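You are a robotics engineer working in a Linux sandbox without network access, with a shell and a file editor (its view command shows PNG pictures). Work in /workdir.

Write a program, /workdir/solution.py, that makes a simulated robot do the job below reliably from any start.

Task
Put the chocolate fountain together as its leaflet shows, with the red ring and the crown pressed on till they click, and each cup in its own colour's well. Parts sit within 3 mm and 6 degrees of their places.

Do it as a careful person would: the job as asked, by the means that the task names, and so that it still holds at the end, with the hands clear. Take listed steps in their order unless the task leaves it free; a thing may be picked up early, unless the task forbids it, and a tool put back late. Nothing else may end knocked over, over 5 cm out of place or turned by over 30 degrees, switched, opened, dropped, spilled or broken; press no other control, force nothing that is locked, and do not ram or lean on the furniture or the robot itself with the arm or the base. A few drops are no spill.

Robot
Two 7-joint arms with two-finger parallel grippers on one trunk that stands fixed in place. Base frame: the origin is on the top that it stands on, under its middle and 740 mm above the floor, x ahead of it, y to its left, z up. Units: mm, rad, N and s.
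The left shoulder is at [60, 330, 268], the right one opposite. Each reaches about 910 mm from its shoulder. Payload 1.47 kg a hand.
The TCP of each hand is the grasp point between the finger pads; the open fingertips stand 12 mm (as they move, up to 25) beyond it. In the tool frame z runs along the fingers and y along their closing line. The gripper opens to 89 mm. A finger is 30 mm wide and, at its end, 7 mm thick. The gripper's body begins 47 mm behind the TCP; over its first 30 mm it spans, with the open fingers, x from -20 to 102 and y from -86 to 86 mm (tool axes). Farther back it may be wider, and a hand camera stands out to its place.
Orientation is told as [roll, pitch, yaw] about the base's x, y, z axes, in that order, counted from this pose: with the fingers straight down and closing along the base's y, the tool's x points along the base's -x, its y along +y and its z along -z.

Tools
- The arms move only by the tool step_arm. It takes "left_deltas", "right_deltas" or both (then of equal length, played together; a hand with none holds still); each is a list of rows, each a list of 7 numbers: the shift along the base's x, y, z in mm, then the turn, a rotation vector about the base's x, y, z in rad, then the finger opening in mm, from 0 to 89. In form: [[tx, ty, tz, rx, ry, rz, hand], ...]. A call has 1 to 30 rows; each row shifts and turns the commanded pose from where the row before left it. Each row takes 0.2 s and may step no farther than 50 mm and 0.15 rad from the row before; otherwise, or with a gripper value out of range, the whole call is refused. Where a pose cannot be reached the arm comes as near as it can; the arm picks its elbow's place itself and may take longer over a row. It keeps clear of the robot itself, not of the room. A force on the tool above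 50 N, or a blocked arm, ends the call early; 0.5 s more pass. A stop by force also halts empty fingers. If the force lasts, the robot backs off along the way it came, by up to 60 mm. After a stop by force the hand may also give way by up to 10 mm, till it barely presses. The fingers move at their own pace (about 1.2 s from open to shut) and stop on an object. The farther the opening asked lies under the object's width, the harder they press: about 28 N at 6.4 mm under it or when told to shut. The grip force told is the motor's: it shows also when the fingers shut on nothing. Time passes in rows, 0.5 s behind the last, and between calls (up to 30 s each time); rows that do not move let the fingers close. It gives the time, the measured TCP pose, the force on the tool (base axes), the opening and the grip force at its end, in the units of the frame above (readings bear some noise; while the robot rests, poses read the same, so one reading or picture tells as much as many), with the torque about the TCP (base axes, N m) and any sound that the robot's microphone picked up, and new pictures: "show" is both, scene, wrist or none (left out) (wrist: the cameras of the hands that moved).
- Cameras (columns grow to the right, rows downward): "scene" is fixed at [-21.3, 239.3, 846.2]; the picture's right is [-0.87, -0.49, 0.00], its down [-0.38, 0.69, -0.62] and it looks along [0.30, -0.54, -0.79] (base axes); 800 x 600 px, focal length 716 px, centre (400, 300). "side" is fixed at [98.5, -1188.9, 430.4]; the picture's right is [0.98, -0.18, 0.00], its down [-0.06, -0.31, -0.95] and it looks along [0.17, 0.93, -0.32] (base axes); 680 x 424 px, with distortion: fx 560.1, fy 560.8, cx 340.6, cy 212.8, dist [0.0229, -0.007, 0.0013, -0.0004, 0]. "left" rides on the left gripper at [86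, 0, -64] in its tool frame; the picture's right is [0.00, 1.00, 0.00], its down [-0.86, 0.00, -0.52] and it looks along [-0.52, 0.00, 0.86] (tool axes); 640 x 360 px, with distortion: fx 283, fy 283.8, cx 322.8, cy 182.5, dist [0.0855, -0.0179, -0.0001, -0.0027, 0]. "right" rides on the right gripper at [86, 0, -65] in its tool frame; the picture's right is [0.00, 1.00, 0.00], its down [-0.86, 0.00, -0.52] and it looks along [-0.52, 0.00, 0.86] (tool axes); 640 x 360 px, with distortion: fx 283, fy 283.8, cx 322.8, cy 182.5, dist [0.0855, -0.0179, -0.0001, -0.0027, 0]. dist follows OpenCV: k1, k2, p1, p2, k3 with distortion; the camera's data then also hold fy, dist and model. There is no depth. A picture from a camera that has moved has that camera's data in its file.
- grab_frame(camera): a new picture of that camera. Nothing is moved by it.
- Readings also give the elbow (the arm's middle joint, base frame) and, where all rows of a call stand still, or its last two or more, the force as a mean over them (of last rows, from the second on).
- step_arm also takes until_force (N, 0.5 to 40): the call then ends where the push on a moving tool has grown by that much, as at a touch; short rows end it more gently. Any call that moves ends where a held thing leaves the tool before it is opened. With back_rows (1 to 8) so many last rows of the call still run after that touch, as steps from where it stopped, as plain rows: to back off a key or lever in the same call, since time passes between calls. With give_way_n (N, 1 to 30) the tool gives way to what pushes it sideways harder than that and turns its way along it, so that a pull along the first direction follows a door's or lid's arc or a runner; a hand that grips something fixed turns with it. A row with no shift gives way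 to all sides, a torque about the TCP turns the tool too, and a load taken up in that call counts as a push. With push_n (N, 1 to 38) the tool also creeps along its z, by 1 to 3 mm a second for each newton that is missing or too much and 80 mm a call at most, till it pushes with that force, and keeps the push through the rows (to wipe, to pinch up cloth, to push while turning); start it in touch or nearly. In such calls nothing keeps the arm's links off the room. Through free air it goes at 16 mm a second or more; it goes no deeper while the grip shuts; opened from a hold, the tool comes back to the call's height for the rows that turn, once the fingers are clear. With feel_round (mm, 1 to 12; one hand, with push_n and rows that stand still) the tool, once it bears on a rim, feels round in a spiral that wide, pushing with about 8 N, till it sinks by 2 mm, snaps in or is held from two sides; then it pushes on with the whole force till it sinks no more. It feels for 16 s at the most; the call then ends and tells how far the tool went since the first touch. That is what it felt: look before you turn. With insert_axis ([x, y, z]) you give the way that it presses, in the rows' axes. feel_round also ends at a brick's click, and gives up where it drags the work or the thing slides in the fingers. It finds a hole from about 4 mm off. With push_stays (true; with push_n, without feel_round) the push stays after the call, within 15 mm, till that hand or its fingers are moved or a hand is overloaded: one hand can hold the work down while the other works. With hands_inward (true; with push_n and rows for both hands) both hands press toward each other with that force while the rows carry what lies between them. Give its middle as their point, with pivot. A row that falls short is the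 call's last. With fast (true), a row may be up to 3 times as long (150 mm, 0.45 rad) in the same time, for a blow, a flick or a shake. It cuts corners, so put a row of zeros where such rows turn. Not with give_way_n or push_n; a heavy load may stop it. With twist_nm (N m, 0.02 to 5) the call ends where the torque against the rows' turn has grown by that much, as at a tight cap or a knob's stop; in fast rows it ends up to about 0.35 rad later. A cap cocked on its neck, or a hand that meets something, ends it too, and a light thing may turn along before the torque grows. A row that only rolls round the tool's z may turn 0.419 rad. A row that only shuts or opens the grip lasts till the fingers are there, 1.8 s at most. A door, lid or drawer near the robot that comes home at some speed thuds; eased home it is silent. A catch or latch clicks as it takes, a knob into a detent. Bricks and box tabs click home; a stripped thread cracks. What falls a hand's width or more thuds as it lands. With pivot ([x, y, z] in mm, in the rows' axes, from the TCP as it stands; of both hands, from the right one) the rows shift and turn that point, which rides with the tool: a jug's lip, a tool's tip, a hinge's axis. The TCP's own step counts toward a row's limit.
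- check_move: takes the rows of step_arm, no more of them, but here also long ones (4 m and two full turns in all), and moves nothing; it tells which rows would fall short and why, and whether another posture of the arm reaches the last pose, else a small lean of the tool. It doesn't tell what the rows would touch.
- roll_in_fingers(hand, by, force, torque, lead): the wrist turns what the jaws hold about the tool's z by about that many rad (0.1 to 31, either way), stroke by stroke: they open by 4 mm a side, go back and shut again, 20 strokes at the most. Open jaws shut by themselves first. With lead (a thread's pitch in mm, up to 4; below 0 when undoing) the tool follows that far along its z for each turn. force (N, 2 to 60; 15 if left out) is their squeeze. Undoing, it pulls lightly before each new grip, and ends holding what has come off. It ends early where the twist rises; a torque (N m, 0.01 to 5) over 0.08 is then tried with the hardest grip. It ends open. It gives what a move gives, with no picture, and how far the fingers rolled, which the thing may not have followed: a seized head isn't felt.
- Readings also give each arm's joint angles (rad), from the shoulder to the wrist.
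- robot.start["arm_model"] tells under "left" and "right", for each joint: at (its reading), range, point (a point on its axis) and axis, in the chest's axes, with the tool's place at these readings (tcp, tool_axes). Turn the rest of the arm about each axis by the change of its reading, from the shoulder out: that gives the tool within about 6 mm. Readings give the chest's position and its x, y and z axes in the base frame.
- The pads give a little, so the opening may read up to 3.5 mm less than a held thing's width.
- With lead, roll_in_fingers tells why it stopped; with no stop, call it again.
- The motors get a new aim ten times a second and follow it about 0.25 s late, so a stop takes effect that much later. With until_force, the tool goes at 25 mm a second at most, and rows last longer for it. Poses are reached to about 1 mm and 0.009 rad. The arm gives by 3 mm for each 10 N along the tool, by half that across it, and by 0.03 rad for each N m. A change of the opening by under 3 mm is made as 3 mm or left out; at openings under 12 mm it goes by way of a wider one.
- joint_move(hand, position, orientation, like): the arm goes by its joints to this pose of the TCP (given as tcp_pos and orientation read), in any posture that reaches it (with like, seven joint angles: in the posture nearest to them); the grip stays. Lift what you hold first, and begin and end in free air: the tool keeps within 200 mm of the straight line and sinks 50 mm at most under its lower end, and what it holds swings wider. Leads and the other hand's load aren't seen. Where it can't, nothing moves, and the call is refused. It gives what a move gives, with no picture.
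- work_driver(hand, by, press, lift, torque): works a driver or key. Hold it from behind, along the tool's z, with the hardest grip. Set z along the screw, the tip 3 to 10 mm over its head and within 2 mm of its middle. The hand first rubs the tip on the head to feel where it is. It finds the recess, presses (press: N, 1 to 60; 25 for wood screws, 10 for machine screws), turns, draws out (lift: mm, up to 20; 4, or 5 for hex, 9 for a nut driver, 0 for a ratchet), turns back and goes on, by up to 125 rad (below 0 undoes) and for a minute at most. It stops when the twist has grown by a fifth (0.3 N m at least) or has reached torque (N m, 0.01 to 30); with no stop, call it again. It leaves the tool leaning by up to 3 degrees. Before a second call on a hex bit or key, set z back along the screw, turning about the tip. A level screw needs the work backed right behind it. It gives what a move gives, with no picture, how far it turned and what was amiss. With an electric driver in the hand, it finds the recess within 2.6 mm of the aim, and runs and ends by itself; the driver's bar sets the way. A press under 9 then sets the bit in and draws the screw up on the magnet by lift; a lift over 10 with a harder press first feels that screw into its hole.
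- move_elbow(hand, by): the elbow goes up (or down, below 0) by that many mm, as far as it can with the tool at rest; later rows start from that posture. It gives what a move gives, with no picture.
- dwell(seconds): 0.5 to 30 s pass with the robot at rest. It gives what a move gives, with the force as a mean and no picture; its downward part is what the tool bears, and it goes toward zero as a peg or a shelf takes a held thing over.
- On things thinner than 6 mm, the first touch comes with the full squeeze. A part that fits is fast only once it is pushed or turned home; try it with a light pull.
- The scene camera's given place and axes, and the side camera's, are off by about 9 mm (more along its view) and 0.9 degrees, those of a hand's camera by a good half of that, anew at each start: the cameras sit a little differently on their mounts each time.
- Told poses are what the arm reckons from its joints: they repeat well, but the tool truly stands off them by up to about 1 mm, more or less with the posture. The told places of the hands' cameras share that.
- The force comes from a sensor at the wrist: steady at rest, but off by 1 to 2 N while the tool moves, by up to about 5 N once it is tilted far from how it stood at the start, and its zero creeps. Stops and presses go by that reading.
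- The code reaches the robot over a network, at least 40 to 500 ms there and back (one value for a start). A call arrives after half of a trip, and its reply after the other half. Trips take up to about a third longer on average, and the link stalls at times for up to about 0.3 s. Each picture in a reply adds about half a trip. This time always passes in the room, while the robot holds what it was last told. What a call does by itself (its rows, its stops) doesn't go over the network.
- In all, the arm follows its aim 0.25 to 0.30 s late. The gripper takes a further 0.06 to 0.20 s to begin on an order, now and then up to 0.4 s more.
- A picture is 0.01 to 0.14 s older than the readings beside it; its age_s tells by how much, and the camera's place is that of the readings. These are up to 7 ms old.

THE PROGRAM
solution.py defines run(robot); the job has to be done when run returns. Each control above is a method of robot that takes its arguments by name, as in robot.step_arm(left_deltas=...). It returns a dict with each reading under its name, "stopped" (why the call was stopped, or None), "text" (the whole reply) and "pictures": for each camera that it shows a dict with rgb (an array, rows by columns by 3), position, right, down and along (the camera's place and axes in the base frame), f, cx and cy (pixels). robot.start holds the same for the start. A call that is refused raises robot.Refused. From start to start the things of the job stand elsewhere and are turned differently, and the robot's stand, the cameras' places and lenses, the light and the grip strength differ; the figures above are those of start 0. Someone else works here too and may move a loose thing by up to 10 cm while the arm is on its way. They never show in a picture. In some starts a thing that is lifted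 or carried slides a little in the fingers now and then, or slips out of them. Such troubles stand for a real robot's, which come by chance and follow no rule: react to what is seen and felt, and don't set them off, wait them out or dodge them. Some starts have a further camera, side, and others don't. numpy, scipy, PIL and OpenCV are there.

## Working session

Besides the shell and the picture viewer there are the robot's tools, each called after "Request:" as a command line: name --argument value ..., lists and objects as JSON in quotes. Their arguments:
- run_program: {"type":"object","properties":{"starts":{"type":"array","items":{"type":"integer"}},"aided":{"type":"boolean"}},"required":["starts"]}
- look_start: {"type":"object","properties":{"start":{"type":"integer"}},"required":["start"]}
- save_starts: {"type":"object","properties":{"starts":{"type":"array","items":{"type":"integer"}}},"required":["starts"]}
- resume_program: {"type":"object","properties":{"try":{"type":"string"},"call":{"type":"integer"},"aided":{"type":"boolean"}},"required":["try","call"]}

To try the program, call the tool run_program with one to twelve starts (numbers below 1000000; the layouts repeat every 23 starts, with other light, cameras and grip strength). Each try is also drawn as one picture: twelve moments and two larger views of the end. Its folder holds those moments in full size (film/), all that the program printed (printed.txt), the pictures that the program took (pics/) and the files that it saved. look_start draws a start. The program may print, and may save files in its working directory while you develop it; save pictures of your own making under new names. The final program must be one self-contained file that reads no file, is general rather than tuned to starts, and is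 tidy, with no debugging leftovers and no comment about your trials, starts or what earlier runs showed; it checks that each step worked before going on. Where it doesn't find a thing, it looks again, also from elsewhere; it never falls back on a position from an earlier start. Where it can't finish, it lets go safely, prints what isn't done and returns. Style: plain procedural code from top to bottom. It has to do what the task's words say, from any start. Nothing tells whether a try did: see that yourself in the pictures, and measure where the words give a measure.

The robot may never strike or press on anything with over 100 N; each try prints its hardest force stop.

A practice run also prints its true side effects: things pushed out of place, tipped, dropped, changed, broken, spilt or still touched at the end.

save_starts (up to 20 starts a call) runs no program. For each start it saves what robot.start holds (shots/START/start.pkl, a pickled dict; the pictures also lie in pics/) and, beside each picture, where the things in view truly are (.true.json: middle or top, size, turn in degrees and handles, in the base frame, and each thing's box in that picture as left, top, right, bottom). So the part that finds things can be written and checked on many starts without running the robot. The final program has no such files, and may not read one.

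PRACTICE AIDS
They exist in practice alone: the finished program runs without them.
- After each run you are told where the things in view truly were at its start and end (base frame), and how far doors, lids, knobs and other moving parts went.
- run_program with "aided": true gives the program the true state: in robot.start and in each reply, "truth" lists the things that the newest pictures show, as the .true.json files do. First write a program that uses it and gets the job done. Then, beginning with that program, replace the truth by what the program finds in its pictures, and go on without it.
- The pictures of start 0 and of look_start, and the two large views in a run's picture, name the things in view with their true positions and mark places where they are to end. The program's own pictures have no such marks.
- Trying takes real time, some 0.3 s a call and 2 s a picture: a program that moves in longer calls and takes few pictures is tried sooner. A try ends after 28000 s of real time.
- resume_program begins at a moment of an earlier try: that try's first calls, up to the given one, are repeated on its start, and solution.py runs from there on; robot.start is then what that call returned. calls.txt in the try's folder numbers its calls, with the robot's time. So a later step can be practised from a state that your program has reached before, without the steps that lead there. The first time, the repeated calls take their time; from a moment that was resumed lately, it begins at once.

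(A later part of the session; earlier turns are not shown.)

Request:
run_program --starts '[176,177,178,179,180,181,182,183,184,185,186,187]'

```text
start 176: the program ran to its end; ended at 1084 s after 668 calls; force stops 0; side effects: none; picture: runs/036_start176/film.png
truly, at the start (base frame, mm): fountain base middle [241.0, -65.0, 44.0], turned 1.0 degrees; fountain bowl middle [188.0, 118.0, 14.0], turned -95.0 degrees; fountain auger middle [418.0, -247.0, 61.0], turned -93.0 degrees; fountain tower middle [444.0, -325.0, 68.0], turned -117.0 degrees; large fountain tier middle [210.0, -252.0, 14.0], turned -63.0 degrees; medium fountain tier middle [457.0, 116.0, 14.0], turned -114.0 degrees; small fountain tier middle [444.0, -21.0, 14.0], turned -87.0 degrees; topping cup middle [196.0, -358.0, 17.0], turned 89.0 degrees; topping cup middle [378.0, -108.0, 17.0], turned 162.0 degrees; topping cup middle [359.0, -242.0, 17.0], turned -148.0 degrees; sealing ring middle [317.0, 145.0, 5.0], turned -123.0 degrees; fountain crown middle [449.0, -169.0, 12.0], turned 4.0 degrees; fountain leaflet middle [630.0, -171.0, 133.0], turned -92.0 degrees; spinner crank middle [764.0, 50.0, 288.0], turned to 0.0 degrees (shut 0.0, open 360.0); salad oil bottle middle [770.0, 230.0, 259.0], turned 170.0 degrees; bee guard middle [462.0, 320.0, 7.0], turned -90.0 degrees
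truly, at the end (base frame, mm): fountain base middle [241.0, -65.0, 44.0], turned 1.0 degrees; fountain bowl middle [240.0, -37.0, 64.0], turned -95.0 degrees; fountain auger middle [241.0, -38.0, 137.0], turned 1.0 degrees; fountain tower middle [241.0, -37.0, 122.0], turned -67.0 degrees; large fountain tier middle [241.0, -37.0, 108.0], turned -5.0 degrees; medium fountain tier middle [241.0, -37.0, 138.0], turned -104.0 degrees; small fountain tier middle [241.0, -37.0, 166.0], turned -76.0 degrees; topping cup middle [181.0, -111.0, 27.0], turned 78.0 degrees; topping cup middle [242.0, -131.0, 27.0], turned 172.0 degrees; topping cup middle [302.0, -109.0, 27.0], turned -119.0 degrees; sealing ring middle [241.0, -38.0, 71.0], turned -142.0 degrees; fountain crown middle [241.0, -37.0, 194.0], turned 72.0 degrees; perch ring middle [280.0, 380.0, 12.0], turned -90.0 degrees; feeder flower middle [405.0, 433.0, 5.0], turned -73.0 degrees; feeder basin middle [295.0, 550.0, 12.0], turned -90.0 degrees; feeder flower middle [405.0, 372.0, 5.0], turned -56.0 degrees
truly, parts that move: spinner crank turns from 0 (shut) to 360 (open) degrees: 0 at the start, 0 to 0 on the way, 0 at the end
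The ring was not taken; trying again
All parts are seen in their places

start 177: the program ran to its end; ended at 1411 s after 878 calls; force stops 0; side effects: none; picture: runs/036_start177/film.png
truly, at the start (base frame, mm): fountain base middle [274.0, -262.0, 44.0], turned -93.0 degrees; fountain bowl middle [139.0, -71.0, 14.0], turned -14.0 degrees; fountain auger middle [498.0, -468.0, 61.0], turned -122.0 degrees; fountain tower middle [436.0, -539.0, 68.0], turned -110.0 degrees; large fountain tier middle [185.0, -441.0, 14.0], turned -13.0 degrees; medium fountain tier middle [456.0, -212.0, 14.0], turned -175.0 degrees; small fountain tier middle [550.0, -99.0, 14.0], turned -178.0 degrees; topping cup middle [342.0, -467.0, 17.0], turned 179.0 degrees; topping cup middle [451.0, -385.0, 17.0], turned 113.0 degrees; topping cup middle [308.0, -551.0, 17.0], turned 27.0 degrees; sealing ring middle [324.0, -8.0, 5.0], turned -28.0 degrees; fountain crown middle [443.0, -310.0, 12.0], turned -159.0 degrees; fountain leaflet middle [634.0, -380.0, 133.0], turned -90.0 degrees; feeder flower middle [406.0, 112.0, 5.0], turned -39.0 degrees; bee guard middle [462.0, 120.0, 7.0], turned -90.0 degrees; spinner crank middle [764.0, -150.0, 288.0], turned to 0.0 degrees (shut 0.0, open 360.0)
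truly, at the end (base frame, mm): fountain base middle [274.0, -262.0, 44.0], turned -93.0 degrees; fountain bowl middle [302.0, -263.0, 64.0], turned -68.0 degrees; fountain auger middle [301.0, -263.0, 137.0], turned -92.0 degrees; fountain tower middle [301.0, -263.0, 122.0], turned -60.0 degrees; large fountain tier middle [300.0, -263.0, 108.0], turned 34.0 degrees; medium fountain tier middle [302.0, -264.0, 138.0], turned -155.0 degrees; small fountain tier middle [301.0, -264.0, 166.0], turned -157.0 degrees; topping cup middle [232.0, -200.0, 27.0], turned 142.0 degrees; topping cup middle [208.0, -259.0, 27.0], turned 137.0 degrees; topping cup middle [227.0, -321.0, 27.0], turned 66.0 degrees; sealing ring middle [301.0, -263.0, 71.0], turned -51.0 degrees; fountain crown middle [301.0, -263.0, 194.0], turned -165.0 degrees; feeder basin middle [295.0, 350.0, 12.0], turned -90.0 degrees; ant moat middle [400.0, 455.0, 11.0], turned -90.0 degrees; feeder flower middle [405.0, 294.0, 5.0], turned -90.0 degrees; fountain leaflet middle [634.0, -380.0, 133.0], turned -90.0 degrees
truly, parts that move: spinner crank turns from 0 (shut) to 360 (open) degrees: 0 at the start, 0 to 0 on the way, 0 at the end; spinner basket turns from 0 (shut) to 360 (open) degrees: 0 at the start, 0 to 0 on the way, 0 at the end
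The pink cup left the fingers
The pink cup is not upright; turning it
The pink cup is not upright; turning it
The pink cup is not upright; turning it
All parts are seen in their places

start 178: the program ran to its end; ended at 1064 s after 683 calls; force stops 0; side effects: none; picture: runs/036_start178/film.png
truly, at the start (base frame, mm): fountain base middle [260.0, -292.0, 44.0], turned -79.0 degrees; fountain bowl middle [133.0, -83.0, 14.0], turned -95.0 degrees; fountain auger middle [371.0, -564.0, 61.0], turned -107.0 degrees; fountain tower middle [441.0, -454.0, 68.0], turned 162.0 degrees; large fountain tier middle [267.0, -514.0, 14.0], turned 173.0 degrees; medium fountain tier middle [460.0, -51.0, 14.0], turned 18.0 degrees; small fountain tier middle [446.0, -176.0, 14.0], turned -152.0 degrees; topping cup middle [363.0, -471.0, 17.0], turned -90.0 degrees; topping cup middle [479.0, -525.0, 17.0], turned 177.0 degrees; topping cup middle [418.0, -325.0, 17.0], turned -33.0 degrees; sealing ring middle [271.0, -35.0, 5.0], turned -32.0 degrees; fountain crown middle [135.0, -472.0, 12.0], turned 102.0 degrees; fountain leaflet middle [634.0, -380.0, 133.0], turned -90.0 degrees; feeder flower middle [406.0, 112.0, 5.0], turned -39.0 degrees; bee guard middle [462.0, 120.0, 7.0], turned -90.0 degrees; spinner crank middle [764.0, -150.0, 288.0], turned to 0.0 degrees (shut 0.0, open 360.0)
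truly, at the end (base frame, mm): fountain base middle [277.0, -288.0, 44.0], turned -79.0 degrees; fountain bowl middle [304.0, -282.0, 64.0], turned 176.0 degrees; fountain auger middle [303.0, -283.0, 137.0], turned -80.0 degrees; fountain tower middle [303.0, -282.0, 122.0], turned 173.0 degrees; large fountain tier middle [302.0, -283.0, 108.0], turned -126.0 degrees; medium fountain tier middle [302.0, -283.0, 138.0], turned 8.0 degrees; small fountain tier middle [302.0, -283.0, 166.0], turned -133.0 degrees; topping cup middle [222.0, -237.0, 27.0], turned -9.0 degrees; topping cup middle [211.0, -300.0, 27.0], turned -144.0 degrees; topping cup middle [245.0, -355.0, 27.0], turned -54.0 degrees; sealing ring middle [304.0, -283.0, 71.0], turned -62.0 degrees; fountain crown middle [303.0, -282.0, 194.0], turned 165.0 degrees; feeder basin middle [295.0, 350.0, 12.0], turned -90.0 degrees; ant moat middle [400.0, 455.0, 11.0], turned -90.0 degrees; feeder flower middle [405.0, 294.0, 5.0], turned -90.0 degrees; fountain leaflet middle [634.0, -380.0, 133.0], turned -90.0 degrees
truly, parts that move: spinner crank turns from 0 (shut) to 360 (open) degrees: 0 at the start, 0 to 0 on the way, 0 at the end
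The bowl left the fingers
All parts are seen in their places

start 179: the program ran to its end; ended at 1021 s after 595 calls; force stops 0; side effects: none; picture: runs/036_start179/film.png
truly, at the start (base frame, mm): fountain base middle [240.0, -135.0, 44.0], turned 0.0 degrees; fountain bowl middle [178.0, 103.0, 14.0], turned -82.0 degrees; fountain auger middle [365.0, -418.0, 61.0], turned -101.0 degrees; fountain tower middle [428.0, -458.0, 68.0], turned -73.0 degrees; large fountain tier middle [195.0, -334.0, 14.0], turned -105.0 degrees; medium fountain tier middle [447.0, -23.0, 14.0], turned -83.0 degrees; small fountain tier middle [396.0, -125.0, 14.0], turned -86.0 degrees; topping cup middle [388.0, -322.0, 17.0], turned -50.0 degrees; topping cup middle [463.0, -310.0, 17.0], turned 23.0 degrees; topping cup middle [257.0, -460.0, 17.0], turned -30.0 degrees; sealing ring middle [296.0, 163.0, 5.0], turned -107.0 degrees; fountain crown middle [432.0, -213.0, 12.0], turned -114.0 degrees; spinner crank middle [764.0, -50.0, 288.0], turned to 0.0 degrees (shut 0.0, open 360.0); fountain leaflet middle [634.0, -280.0, 133.0], turned -90.0 degrees; feeder flower middle [406.0, 212.0, 5.0], turned -39.0 degrees; lid middle [770.0, 130.0, 354.0], turned 170.0 degrees
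truly, at the end (base frame, mm): fountain base middle [240.0, -135.0, 44.0], turned 0.0 degrees; fountain bowl middle [241.0, -108.0, 64.0], turned -114.0 degrees; fountain auger middle [240.0, -108.0, 137.0], turned -61.0 degrees; fountain tower middle [241.0, -108.0, 122.0], turned -54.0 degrees; large fountain tier middle [241.0, -107.0, 108.0], turned -84.0 degrees; medium fountain tier middle [240.0, -108.0, 138.0], turned -53.0 degrees; small fountain tier middle [240.0, -107.0, 166.0], turned -47.0 degrees; topping cup middle [179.0, -179.0, 27.0], turned -11.0 degrees; topping cup middle [240.0, -202.0, 27.0], turned 64.0 degrees; topping cup middle [301.0, -180.0, 27.0], turned 40.0 degrees; sealing ring middle [240.0, -108.0, 71.0], turned -166.0 degrees; fountain crown middle [241.0, -108.0, 194.0], turned -83.0 degrees; feeder basin middle [295.0, 450.0, 12.0], turned -90.0 degrees; feeder flower middle [405.0, 394.0, 5.0], turned -90.0 degrees; perch ring middle [280.0, 280.0, 12.0], turned -90.0 degrees; feeder flower middle [405.0, 333.0, 5.0], turned -73.0 degrees
truly, parts that move: spinner crank turns from 0 (shut) to 360 (open) degrees: 0 at the start, 0 to 0 on the way, 0 at the end
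All parts are seen in their places

start 180: the program ran to its end; ended at 1111 s after 761 calls; force stops 1, the hardest at 54 N; side effects: none; picture: runs/036_start180/film.png
truly, at the start (base frame, mm): fountain base middle [248.0, -320.0, 44.0], turned -90.0 degrees; fountain bowl middle [47.0, -176.0, 14.0], turned 41.0 degrees; fountain auger middle [296.0, -534.0, 61.0], turned -106.0 degrees; fountain tower middle [399.0, -544.0, 68.0], turned 108.0 degrees; large fountain tier middle [142.0, -504.0, 14.0], turned 164.0 degrees; medium fountain tier middle [359.0, -167.0, 14.0], turned -1.0 degrees; small fountain tier middle [471.0, -129.0, 14.0], turned 116.0 degrees; topping cup middle [323.0, -611.0, 17.0], turned -163.0 degrees; topping cup middle [301.0, -466.0, 17.0], turned 141.0 degrees; topping cup middle [234.0, -608.0, 17.0], turned 167.0 degrees; sealing ring middle [249.0, -140.0, 5.0], turned 89.0 degrees; fountain crown middle [419.0, -409.0, 12.0], turned -120.0 degrees; lid middle [720.0, -20.0, 354.0], turned 170.0 degrees; salad oil bottle middle [720.0, -20.0, 259.0], turned 170.0 degrees; bee guard middle [412.0, 70.0, 7.0], turned -90.0 degrees; feeder flower middle [356.0, 62.0, 5.0], turned -39.0 degrees
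truly, at the end (base frame, mm): fountain base middle [278.0, -319.0, 44.0], turned -91.0 degrees; fountain bowl middle [306.0, -319.0, 64.0], turned -74.0 degrees; fountain auger middle [305.0, -319.0, 137.0], turned -32.0 degrees; fountain tower middle [305.0, -319.0, 122.0], turned -178.0 degrees; large fountain tier middle [306.0, -319.0, 108.0], turned -146.0 degrees; medium fountain tier middle [305.0, -320.0, 138.0], turned -33.0 degrees; small fountain tier middle [305.0, -319.0, 166.0], turned 76.0 degrees; topping cup middle [235.0, -258.0, 27.0], turned -124.0 degrees; topping cup middle [212.0, -317.0, 27.0], turned -97.0 degrees; topping cup middle [232.0, -379.0, 27.0], turned -173.0 degrees; sealing ring middle [305.0, -319.0, 71.0], turned 17.0 degrees; fountain crown middle [305.0, -319.0, 194.0], turned -108.0 degrees; fountain leaflet middle [584.0, -430.0, 133.0], turned -90.0 degrees; feeder basin middle [245.0, 300.0, 12.0], turned -90.0 degrees; feeder leaflet middle [584.0, 410.0, 133.0], turned -90.0 degrees; feeder flower middle [355.0, 244.0, 5.0], turned -90.0 degrees
truly, parts that move: spinner crank turns from 0 (shut) to 360 (open) degrees: 0 at the start, 0 to 0 on the way, 0 at the end
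The auger did not go in; putting it down
A move ended early at [ 267. -537.  110.]: stopped in row 2 (right hand): the force on the tool passed its limit at 54 N (the readings are from after the stop)
All parts are seen in their places

start 181: the program ran to its end; ended at 824 s after 579 calls; force stops 0; side effects: none; picture: runs/036_start181/film.png
truly, at the start (base frame, mm): fountain base middle [298.0, -270.0, 44.0], turned -90.0 degrees; fountain bowl middle [180.0, -82.0, 14.0], turned 82.0 degrees; fountain auger middle [383.0, -571.0, 61.0], turned -71.0 degrees; fountain tower middle [472.0, -526.0, 68.0], turned 93.0 degrees; large fountain tier middle [211.0, -455.0, 14.0], turned 130.0 degrees; medium fountain tier middle [334.0, -103.0, 14.0], turned -105.0 degrees; small fountain tier middle [469.0, -228.0, 14.0], turned -102.0 degrees; topping cup middle [391.0, -493.0, 17.0], turned 164.0 degrees; topping cup middle [474.0, -402.0, 17.0], turned 86.0 degrees; topping cup middle [120.0, -203.0, 17.0], turned 166.0 degrees; sealing ring middle [370.0, 24.0, 5.0], turned -85.0 degrees; fountain crown middle [464.0, -331.0, 12.0], turned -103.0 degrees; fountain leaflet middle [634.0, -380.0, 133.0], turned -90.0 degrees; feeder flower middle [406.0, 112.0, 5.0], turned -39.0 degrees; bee guard middle [462.0, 120.0, 7.0], turned -90.0 degrees; perch ring middle [280.0, 180.0, 12.0], turned -90.0 degrees
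truly, at the end (base frame, mm): fountain base middle [298.0, -270.0, 44.0], turned -90.0 degrees; fountain bowl middle [325.0, -270.0, 64.0], turned 51.0 degrees; fountain auger middle [325.0, -270.0, 137.0], turned -31.0 degrees; fountain tower middle [325.0, -270.0, 122.0], turned 103.0 degrees; large fountain tier middle [325.0, -271.0, 108.0], turned 160.0 degrees; medium fountain tier middle [325.0, -271.0, 138.0], turned -155.0 degrees; small fountain tier middle [325.0, -271.0, 166.0], turned -92.0 degrees; topping cup middle [254.0, -210.0, 27.0], turned -157.0 degrees; topping cup middle [232.0, -270.0, 27.0], turned 126.0 degrees; topping cup middle [253.0, -331.0, 27.0], turned 37.0 degrees; sealing ring middle [325.0, -270.0, 71.0], turned -146.0 degrees; fountain crown middle [325.0, -270.0, 194.0], turned -67.0 degrees; feeder basin middle [295.0, 350.0, 12.0], turned -90.0 degrees; ant moat middle [400.0, 455.0, 11.0], turned -90.0 degrees; fountain leaflet middle [634.0, -380.0, 133.0], turned -90.0 degrees; feeder flower middle [405.0, 294.0, 5.0], turned -90.0 degrees
truly, parts that move: spinner crank turns from 0 (shut) to 360 (open) degrees: 0 at the start, 0 to 0 on the way, 0 at the end; spinner basket turns from 0 (shut) to 360 (open) degrees: 0 at the start, 0 to 0 on the way, 0 at the end
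All parts are seen in their places

start 182: the program ran to its end; ended at 1195 s after 623 calls; force stops 0; side effects: none; picture: runs/036_start182/film.png
truly, at the start (base frame, mm): fountain base middle [239.0, -305.0, 44.0], turned -90.0 degrees; fountain bowl middle [228.0, -136.0, 14.0], turned -90.0 degrees; fountain auger middle [289.0, -595.0, 61.0], turned -83.0 degrees; fountain tower middle [202.0, -604.0, 68.0], turned -7.0 degrees; large fountain tier middle [62.0, -474.0, 14.0], turned 93.0 degrees; medium fountain tier middle [397.0, -124.0, 14.0], turned 122.0 degrees; small fountain tier middle [389.0, -251.0, 14.0], turned -73.0 degrees; topping cup middle [417.0, -398.0, 17.0], turned 71.0 degrees; topping cup middle [404.0, -545.0, 17.0], turned -4.0 degrees; topping cup middle [230.0, -459.0, 17.0], turned -38.0 degrees; sealing ring middle [120.0, -27.0, 5.0], turned -19.0 degrees; fountain crown middle [335.0, -531.0, 12.0], turned -94.0 degrees; bee guard middle [412.0, 70.0, 7.0], turned -90.0 degrees; feeder flower middle [356.0, 62.0, 5.0], turned -39.0 degrees; bee guard middle [412.0, 125.0, 7.0], turned -90.0 degrees; lid middle [720.0, -20.0, 354.0], turned 170.0 degrees
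truly, at the end (base frame, mm): fountain base middle [271.0, -326.0, 44.0], turned -110.0 degrees; fountain bowl middle [297.0, -336.0, 64.0], turned -150.0 degrees; fountain auger middle [297.0, -336.0, 137.0], turned -48.0 degrees; fountain tower middle [297.0, -336.0, 122.0], turned 104.0 degrees; large fountain tier middle [298.0, -336.0, 108.0], turned 167.0 degrees; medium fountain tier middle [298.0, -336.0, 138.0], turned 72.0 degrees; small fountain tier middle [297.0, -336.0, 166.0], turned -92.0 degrees; topping cup middle [250.0, -254.0, 27.0], turned 109.0 degrees; topping cup middle [209.0, -303.0, 27.0], turned 14.0 degrees; topping cup middle [209.0, -368.0, 27.0], turned -19.0 degrees; sealing ring middle [296.0, -336.0, 71.0], turned -24.0 degrees; fountain crown middle [297.0, -336.0, 194.0], turned -57.0 degrees; ant moat middle [350.0, 405.0, 11.0], turned -90.0 degrees; fountain leaflet middle [584.0, -430.0, 133.0], turned -90.0 degrees; feeder basin middle [245.0, 300.0, 12.0], turned -90.0 degrees; feeder leaflet middle [584.0, 410.0, 133.0], turned -90.0 degrees
truly, parts that move: spinner crank turns from 0 (shut) to 360 (open) degrees: 0 at the start, 0 to 0 on the way, 0 at the end
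All parts are seen in their places

start 183: the program ran to its end; ended at 858 s after 575 calls; force stops 0; side effects: none; picture: runs/036_start183/film.png
truly, at the start (base frame, mm): fountain base middle [269.0, -374.0, 44.0], turned -91.0 degrees; fountain bowl middle [86.0, -130.0, 14.0], turned -95.0 degrees; fountain auger middle [301.0, -638.0, 61.0], turned -92.0 degrees; fountain tower middle [364.0, -533.0, 68.0], turned -116.0 degrees; large fountain tier middle [166.0, -534.0, 14.0], turned -91.0 degrees; medium fountain tier middle [360.0, -220.0, 14.0], turned -90.0 degrees; small fountain tier middle [521.0, -173.0, 14.0], turned -149.0 degrees; topping cup middle [259.0, -569.0, 17.0], turned -175.0 degrees; topping cup middle [240.0, -650.0, 17.0], turned -13.0 degrees; topping cup middle [270.0, -250.0, 17.0], turned -82.0 degrees; sealing ring middle [215.0, -42.0, 5.0], turned 100.0 degrees; fountain crown middle [410.0, -337.0, 12.0], turned 20.0 degrees; salad oil bottle middle [720.0, -70.0, 259.0], turned 170.0 degrees; lid middle [720.0, -70.0, 354.0], turned 170.0 degrees; bee guard middle [412.0, 20.0, 7.0], turned -90.0 degrees; feeder flower middle [356.0, 12.0, 5.0], turned -39.0 degrees
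truly, at the end (base frame, mm): fountain base middle [269.0, -374.0, 44.0], turned -91.0 degrees; fountain bowl middle [296.0, -374.0, 64.0], turned -178.0 degrees; fountain auger middle [296.0, -374.0, 137.0], turned -31.0 degrees; fountain tower middle [297.0, -374.0, 122.0], turned -66.0 degrees; large fountain tier middle [296.0, -374.0, 108.0], turned -63.0 degrees; medium fountain tier middle [297.0, -374.0, 138.0], turned -110.0 degrees; small fountain tier middle [297.0, -374.0, 166.0], turned 176.0 degrees; topping cup middle [226.0, -313.0, 27.0], turned -115.0 degrees; topping cup middle [203.0, -373.0, 27.0], turned 21.0 degrees; topping cup middle [224.0, -433.0, 27.0], turned 128.0 degrees; sealing ring middle [296.0, -374.0, 71.0], turned 10.0 degrees; fountain crown middle [297.0, -374.0, 194.0], turned 21.0 degrees; ant moat middle [350.0, 355.0, 11.0], turned -90.0 degrees; fountain leaflet middle [584.0, -480.0, 133.0], turned -90.0 degrees; feeder leaflet middle [584.0, 360.0, 133.0], turned -90.0 degrees; feeder basin middle [245.0, 250.0, 12.0], turned -90.0 degrees
truly, parts that move: spinner crank turns from 0 (shut) to 360 (open) degrees: 0 at the start, 0 to 0 on the way, 0 at the end
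All parts are seen in their places

start 184: the program ran to its end; ended at 1024 s after 625 calls; force stops 0; side effects: none; picture: runs/036_start184/film.png
truly, at the start (base frame, mm): fountain base middle [211.0, -206.0, 44.0], turned -90.0 degrees; fountain bowl middle [190.0, -21.0, 14.0], turned 172.0 degrees; fountain auger middle [283.0, -482.0, 61.0], turned -94.0 degrees; fountain tower middle [410.0, -407.0, 68.0], turned -138.0 degrees; large fountain tier middle [181.0, -434.0, 14.0], turned 150.0 degrees; medium fountain tier middle [360.0, -70.0, 14.0], turned -90.0 degrees; small fountain tier middle [354.0, -169.0, 14.0], turned -92.0 degrees; topping cup middle [300.0, -407.0, 17.0], turned -74.0 degrees; topping cup middle [393.0, -521.0, 17.0], turned 121.0 degrees; topping cup middle [311.0, -346.0, 17.0], turned -93.0 degrees; sealing ring middle [410.0, 27.0, 5.0], turned 5.0 degrees; fountain crown middle [364.0, -271.0, 12.0], turned -80.0 degrees; lid middle [720.0, 80.0, 354.0], turned 170.0 degrees; salad oil bottle middle [720.0, 80.0, 259.0], turned 170.0 degrees; fountain leaflet middle [578.0, -330.0, 133.0], turned -88.0 degrees; feeder flower middle [356.0, 162.0, 5.0], turned -39.0 degrees
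truly, at the end (base frame, mm): fountain base middle [209.0, -180.0, 44.0], turned -70.0 degrees; fountain bowl middle [234.0, -170.0, 64.0], turned -147.0 degrees; fountain auger middle [234.0, -170.0, 137.0], turned -9.0 degrees; fountain tower middle [234.0, -170.0, 122.0], turned -87.0 degrees; large fountain tier middle [233.0, -170.0, 108.0], turned -143.0 degrees; medium fountain tier middle [234.0, -170.0, 138.0], turned -79.0 degrees; small fountain tier middle [234.0, -169.0, 166.0], turned -53.0 degrees; topping cup middle [145.0, -139.0, 27.0], turned 46.0 degrees; topping cup middle [146.0, -203.0, 27.0], turned -179.0 degrees; topping cup middle [188.0, -252.0, 27.0], turned -53.0 degrees; sealing ring middle [234.0, -170.0, 71.0], turned -5.0 degrees; fountain crown middle [234.0, -170.0, 194.0], turned -29.0 degrees; feeder basin middle [245.0, 400.0, 12.0], turned -90.0 degrees; ant moat middle [350.0, 505.0, 11.0], turned -90.0 degrees; feeder flower middle [355.0, 344.0, 5.0], turned -90.0 degrees; bee guard middle [412.0, 335.0, 7.0], turned -90.0 degrees
All parts are seen in their places

start 185: the program ran to its end; ended at 1036 s after 627 calls; force stops 0; side effects: none; picture: runs/036_start185/film.png
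truly, at the start (base frame, mm): fountain base middle [258.0, -75.0, 44.0], turned -176.0 degrees; fountain bowl middle [92.0, 149.0, 14.0], turned -100.0 degrees; fountain auger middle [368.0, -330.0, 61.0], turned -73.0 degrees; fountain tower middle [454.0, -269.0, 68.0], turned -15.0 degrees; large fountain tier middle [237.0, -283.0, 14.0], turned 55.0 degrees; medium fountain tier middle [434.0, 120.0, 14.0], turned -38.0 degrees; small fountain tier middle [432.0, -24.0, 14.0], turned -118.0 degrees; topping cup middle [449.0, -345.0, 17.0], turned 127.0 degrees; topping cup middle [493.0, -181.0, 17.0], turned -114.0 degrees; topping cup middle [407.0, -191.0, 17.0], turned -2.0 degrees; sealing ring middle [555.0, 141.0, 5.0], turned 100.0 degrees; fountain crown middle [455.0, -115.0, 12.0], turned -90.0 degrees; spinner crank middle [764.0, 50.0, 288.0], turned to 0.0 degrees (shut 0.0, open 360.0); fountain leaflet middle [637.0, -171.0, 133.0], turned -91.0 degrees; feeder flower middle [406.0, 312.0, 5.0], turned -39.0 degrees; bee guard middle [462.0, 320.0, 7.0], turned -90.0 degrees
truly, at the end (base frame, mm): fountain base middle [258.0, -74.0, 44.0], turned -176.0 degrees; fountain bowl middle [259.0, -102.0, 64.0], turned 172.0 degrees; fountain auger middle [259.0, -101.0, 137.0], turned -54.0 degrees; fountain tower middle [259.0, -100.0, 122.0], turned 25.0 degrees; large fountain tier middle [259.0, -101.0, 108.0], turned 76.0 degrees; medium fountain tier middle [259.0, -100.0, 138.0], turned -107.0 degrees; small fountain tier middle [259.0, -100.0, 166.0], turned -107.0 degrees; topping cup middle [315.0, -26.0, 27.0], turned -163.0 degrees; topping cup middle [253.0, -7.0, 27.0], turned -114.0 degrees; topping cup middle [195.0, -33.0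, 27.0], turned 27.0 degrees; sealing ring middle [259.0, -101.0, 71.0], turned 99.0 degrees; fountain crown middle [259.0, -100.0, 194.0], turned -42.0 degrees; perch ring middle [280.0, 380.0, 12.0], turned -90.0 degrees; feeder flower middle [405.0, 433.0, 5.0], turned -73.0 degrees; feeder basin middle [295.0, 550.0, 12.0], turned -90.0 degrees; feeder flower middle [405.0, 372.0, 5.0], turned -56.0 degrees
truly, parts that move: spinner crank turns from 0 (shut) to 360 (open) degrees: 0 at the start, 0 to 0 on the way, 0 at the end
All parts are seen in their places

start 186: the program ran to its end; ended at 997 s after 672 calls; force stops 0; side effects: none; picture: runs/036_start186/film.png
truly, at the start (base frame, mm): fountain base middle [298.0, -270.0, 44.0], turned -90.0 degrees; fountain bowl middle [186.0, -100.0, 14.0], turned -93.0 degrees; fountain auger middle [287.0, -575.0, 61.0], turned -104.0 degrees; fountain tower middle [461.0, -321.0, 68.0], turned -81.0 degrees; large fountain tier middle [182.0, -438.0, 14.0], turned 9.0 degrees; medium fountain tier middle [448.0, 11.0, 14.0], turned 11.0 degrees; small fountain tier middle [368.0, -103.0, 14.0], turned 101.0 degrees; topping cup middle [478.0, -421.0, 17.0], turned -6.0 degrees; topping cup middle [480.0, -526.0, 17.0], turned -101.0 degrees; topping cup middle [357.0, -390.0, 17.0], turned -89.0 degrees; sealing ring middle [306.0, -9.0, 5.0], turned -81.0 degrees; fountain crown middle [351.0, -460.0, 12.0], turned 7.0 degrees; lid middle [770.0, 30.0, 354.0], turned 170.0 degrees; fountain leaflet middle [634.0, -380.0, 133.0], turned -90.0 degrees; salad oil bottle middle [770.0, 30.0, 259.0], turned 170.0 degrees; bee guard middle [462.0, 120.0, 7.0], turned -90.0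 degrees
truly, at the end (base frame, mm): fountain base middle [298.0, -270.0, 44.0], turned -90.0 degrees; fountain bowl middle [325.0, -270.0, 64.0], turned -152.0 degrees; fountain auger middle [325.0, -270.0, 137.0], turned -28.0 degrees; fountain tower middle [325.0, -271.0, 122.0], turned -82.0 degrees; large fountain tier middle [325.0, -270.0, 108.0], turned 66.0 degrees; medium fountain tier middle [325.0, -271.0, 138.0], turned 1.0 degrees; small fountain tier middle [325.0, -271.0, 166.0], turned 52.0 degrees; topping cup middle [253.0, -210.0, 27.0], turned 16.0 degrees; topping cup middle [231.0, -270.0, 27.0], turned -50.0 degrees; topping cup middle [252.0, -331.0, 27.0], turned -58.0 degrees; sealing ring middle [325.0, -270.0, 71.0], turned -164.0 degrees; fountain crown middle [325.0, -271.0, 194.0], turned 75.0 degrees; feeder basin middle [295.0, 350.0, 12.0], turned -90.0 degrees; ant moat middle [400.0, 455.0, 11.0], turned -90.0 degrees; fountain leaflet middle [634.0, -380.0, 133.0], turned -90.0 degrees; feeder flower middle [405.0, 294.0, 5.0], turned -90.0 degrees
truly, parts that move: spinner crank turns from 0 (shut) to 360 (open) degrees: 0 at the start, 0 to 0 on the way, 0 at the end
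The large tier left the fingers
All parts are seen in their places

start 187: the program ran to its end; ended at 1211 s after 638 calls; force stops 0; side effects: none; picture: runs/036_start187/film.png
truly, at the start (base frame, mm): fountain base middle [231.0, -309.0, 44.0], turned -98.0 degrees; fountain bowl middle [182.0, -90.0, 14.0], turned -152.0 degrees; fountain auger middle [352.0, -549.0, 61.0], turned -109.0 degrees; fountain tower middle [232.0, -617.0, 68.0], turned -94.0 degrees; large fountain tier middle [134.0, -503.0, 14.0], turned -65.0 degrees; medium fountain tier middle [345.0, -146.0, 14.0], turned 3.0 degrees; small fountain tier middle [395.0, -260.0, 14.0], turned -92.0 degrees; topping cup middle [420.0, -573.0, 17.0], turned 148.0 degrees; topping cup middle [318.0, -460.0, 17.0], turned -90.0 degrees; topping cup middle [503.0, -140.0, 17.0], turned -81.0 degrees; sealing ring middle [359.0, -6.0, 5.0], turned 81.0 degrees; fountain crown middle [405.0, -381.0, 12.0], turned 51.0 degrees; salad oil bottle middle [720.0, -20.0, 259.0], turned 170.0 degrees; lid middle [720.0, -20.0, 354.0], turned 170.0 degrees; spinner crank middle [714.0, -200.0, 288.0], turned to 0.0 degrees (shut 0.0, open 360.0); bee guard middle [412.0, 70.0, 7.0], turned -90.0 degrees
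truly, at the end (base frame, mm): fountain base middle [269.0, -325.0, 44.0], turned -110.0 degrees; fountain bowl middle [294.0, -334.0, 64.0], turned 167.0 degrees; fountain auger middle [295.0, -334.0, 137.0], turned -107.0 degrees; fountain tower middle [295.0, -334.0, 122.0], turned -43.0 degrees; large fountain tier middle [296.0, -334.0, 108.0], turned 6.0 degrees; medium fountain tier middle [296.0, -334.0, 138.0], turned -25.0 degrees; small fountain tier middle [295.0, -334.0, 166.0], turned -102.0 degrees; topping cup middle [247.0, -253.0, 27.0], turned 166.0 degrees; topping cup middle [205.0, -302.0, 27.0], turned 31.0 degrees; topping cup middle [207.0, -366.0, 27.0], turned 61.0 degrees; sealing ring middle [295.0, -334.0, 71.0], turned 122.0 degrees; fountain crown middle [295.0, -334.0, 194.0], turned 26.0 degrees; fountain leaflet middle [566.0, -415.0, 133.0], turned -89.0 degrees; feeder basin middle [245.0, 300.0, 12.0], turned -90.0 degrees; feeder leaflet middle [584.0, 410.0, 133.0], turned -90.0 degrees; feeder flower middle [355.0, 244.0, 5.0], turned -90.0 degrees
truly, parts that move: spinner crank turns from 0 (shut) to 360 (open) degrees: 0 at the start, 0 to 0 on the way, 0 at the end
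The medium tier was not taken; trying again
All parts are seen in their places
```

```bash
cd /workdir && python3 dev/ends.py 036 && cat dev/ends.py
```

```text
import sys,glob,json,cv2,numpy as np
# args: run prefix ; crops of the wells in the first study pictures (empty) and in the last (filled)
tiles=[]
for d in sorted(glob.glob('/workdir/runs/'+sys.argv[1]+'*')):
    P=sorted(glob.glob(d+'/pics/*_right.png'),key=lambda p:int(p.split('/')[-1].split('_')[0]))[-3:]
    best=None
    for p in P:
        im=cv2.imread(p); f=np.log(im.astype(np.float32)+12); f-=np.median(f.reshape(-1,3),0); b,g,r=np.moveaxis(f,-1,0)
        a,bb=r-(g+b)/2,0.866*(g-b); h=np.degrees(np.arctan2(bb,a)); s=np.hypot(a,bb)>0.35
        cs=[]
        for hue,w in((-17,10),(47,6),(177,25)):
            m=np.float32(s&(np.abs((h-hue+180)%360-180)<w)); m=cv2.blur(m,(35,35)); _,v,_,c=cv2.minMaxLoc(m); cs.append((v,c))
        sc=min(v for v,_ in cs)-0.001*max(0,np.ptp([c for _,c in cs],axis=0).max()-170)
        if best is None or sc>best[0]: best=(sc,im,np.mean([c for _,c in cs],0))
    _,im,c=best; t=cv2.resize(cv2.getRectSubPix(im,(190,190),tuple(map(float,c))),(340,340),interpolation=cv2.INTER_CUBIC)
    t=np.uint8(255*(t/255)**0.7); cv2.putText(t,d.split('start')[-1],(5,25),0,0.8,(255,255,255),2); tiles.append(t)
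tiles+=[0*tiles[0]]*(-len(tiles)%4)
cv2.imwrite('/tmp/ends.png',np.vstack([np.hstack(tiles[i:i+4]) for i in range(0,len(tiles),4)]))
```

View /tmp/ends.png

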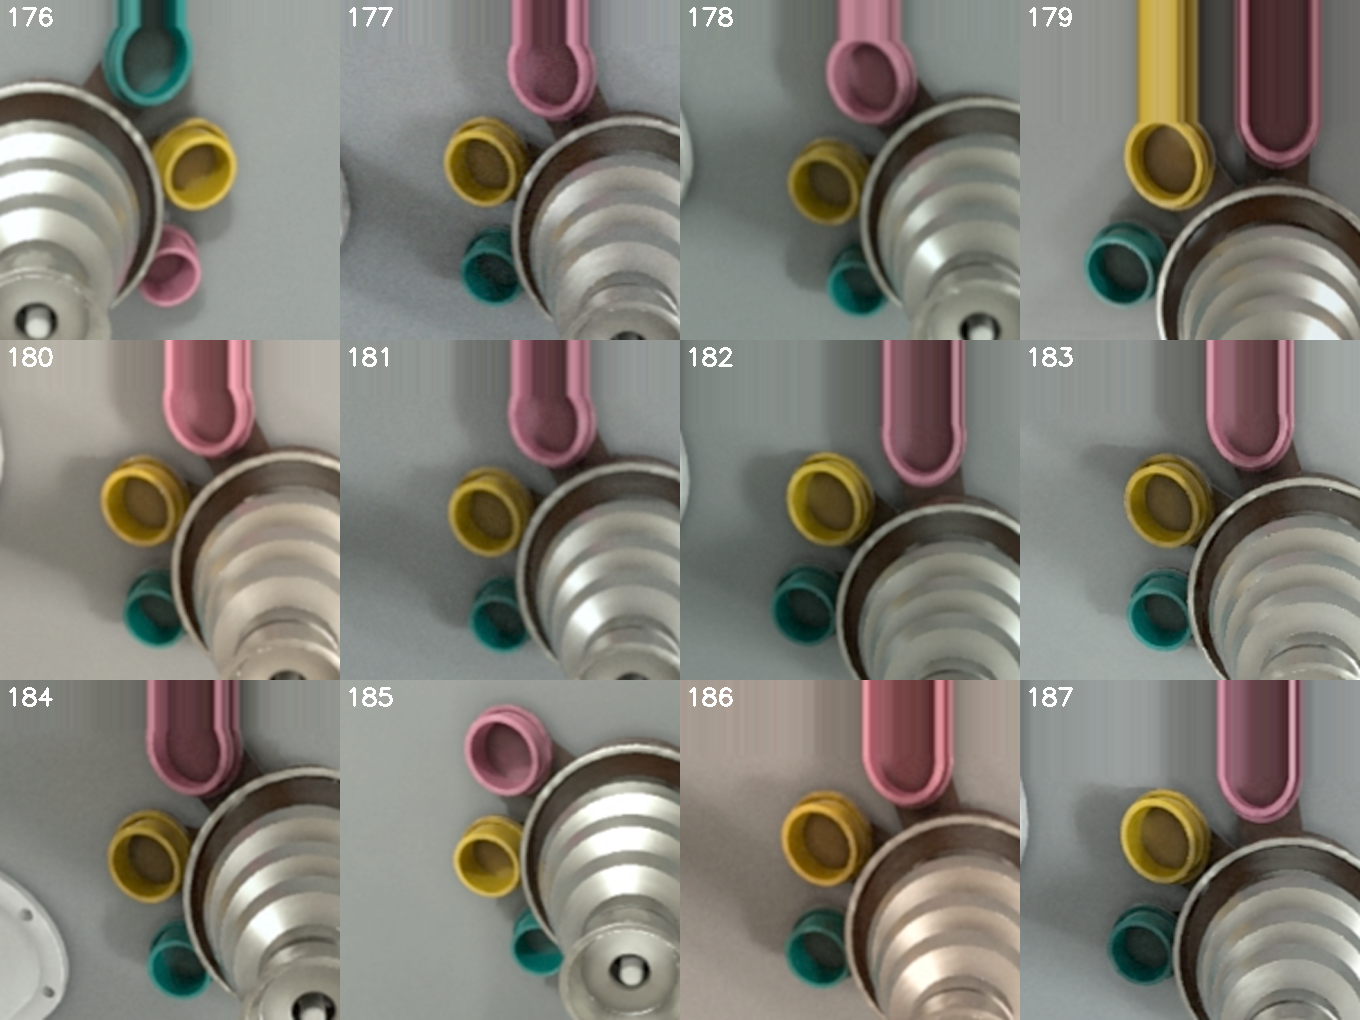

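```bash
cd /workdir
cat runs/036_start180/printed.txt; grep -n -i "stop" runs/036_start180/calls.txt | head; head -5 runs/036_start180/calls.txt; ls runs/036_start180 runs/036_start180/pics | head -150
```

```text
The auger did not go in; putting it down
A move ended early at [ 267. -537.  110.]: stopped in row 2 (right hand): the force on the tool passed its limit at 54 N (the readings are from after the stop)
All parts are seen in their places
1 4.4 s step_arm
2 6.4 s step_arm
3 8.2 s joint_move
4 9.0 s step_arm
5 10.8 s joint_move
runs/036_start180:
calls.txt
film
film.png
pics
printed.txt
solution.py

runs/036_start180/pics:
000_left.json
000_left.png
000_right.json
000_right.png
000_scene.json
000_scene.png
000_side.json
000_side.png
005_right.json
005_right.png
007_right.json
007_right.png
010_right.json
010_right.png
012_right.json
012_right.png
015_right.json
015_right.png
018_right.json
018_right.png
021_right.json
021_right.png
023_right.json
023_right.png
026_right.json
026_right.png
029_right.json
029_right.png
036_right.json
036_right.png
038_right.json
038_right.png
045_right.json
045_right.png
048_right.json
048_right.png
050_right.json
050_right.png
056_right.json
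056_right.png
063_right.json
063_right.png
072_right.json
072_right.png
083_right.json
083_right.png
085_right.json
085_right.png
088_right.json
088_right.png
099_right.json
099_right.png
105_right.json
105_right.png
112_right.json
112_right.png
121_right.json
121_right.png
125_right.json
125_right.png
138_right.json
138_right.png
147_right.json
147_right.png
153_right.json
153_right.png
161_right.json
161_right.png
171_right.json
171_right.png
175_right.json
175_right.png
200_right.json
200_right.png
205_right.json
205_right.png
229_right.json
229_right.png
235_right.json
235_right.png
244_right.json
244_right.png
252_right.json
252_right.png
264_right.json
264_right.png
273_right.json
273_right.png
275_right.json
275_right.png
284_right.json
284_right.png
287_right.json
287_right.png
289_right.json
289_right.png
291_right.json
291_right.png
293_right.json
293_right.png
296_right.json
296_right.png
298_right.json
298_right.png
300_right.json
300_right.png
303_right.json
303_right.png
306_right.json
306_right.png
311_right.json
311_right.png
313_right.json
313_right.png
319_right.json
319_right.png
321_right.json
321_right.png
323_right.json
323_right.png
331_right.json
331_right.png
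336_right.json
336_right.png
345_right.json
345_right.png
355_right.json
355_right.png
358_right.json
358_right.png
376_right.json
376_right.png
382_right.json
382_right.png
386_right.json
386_right.png
396_right.json
396_right.png
402_right.json
402_right.png
406_right.json
```

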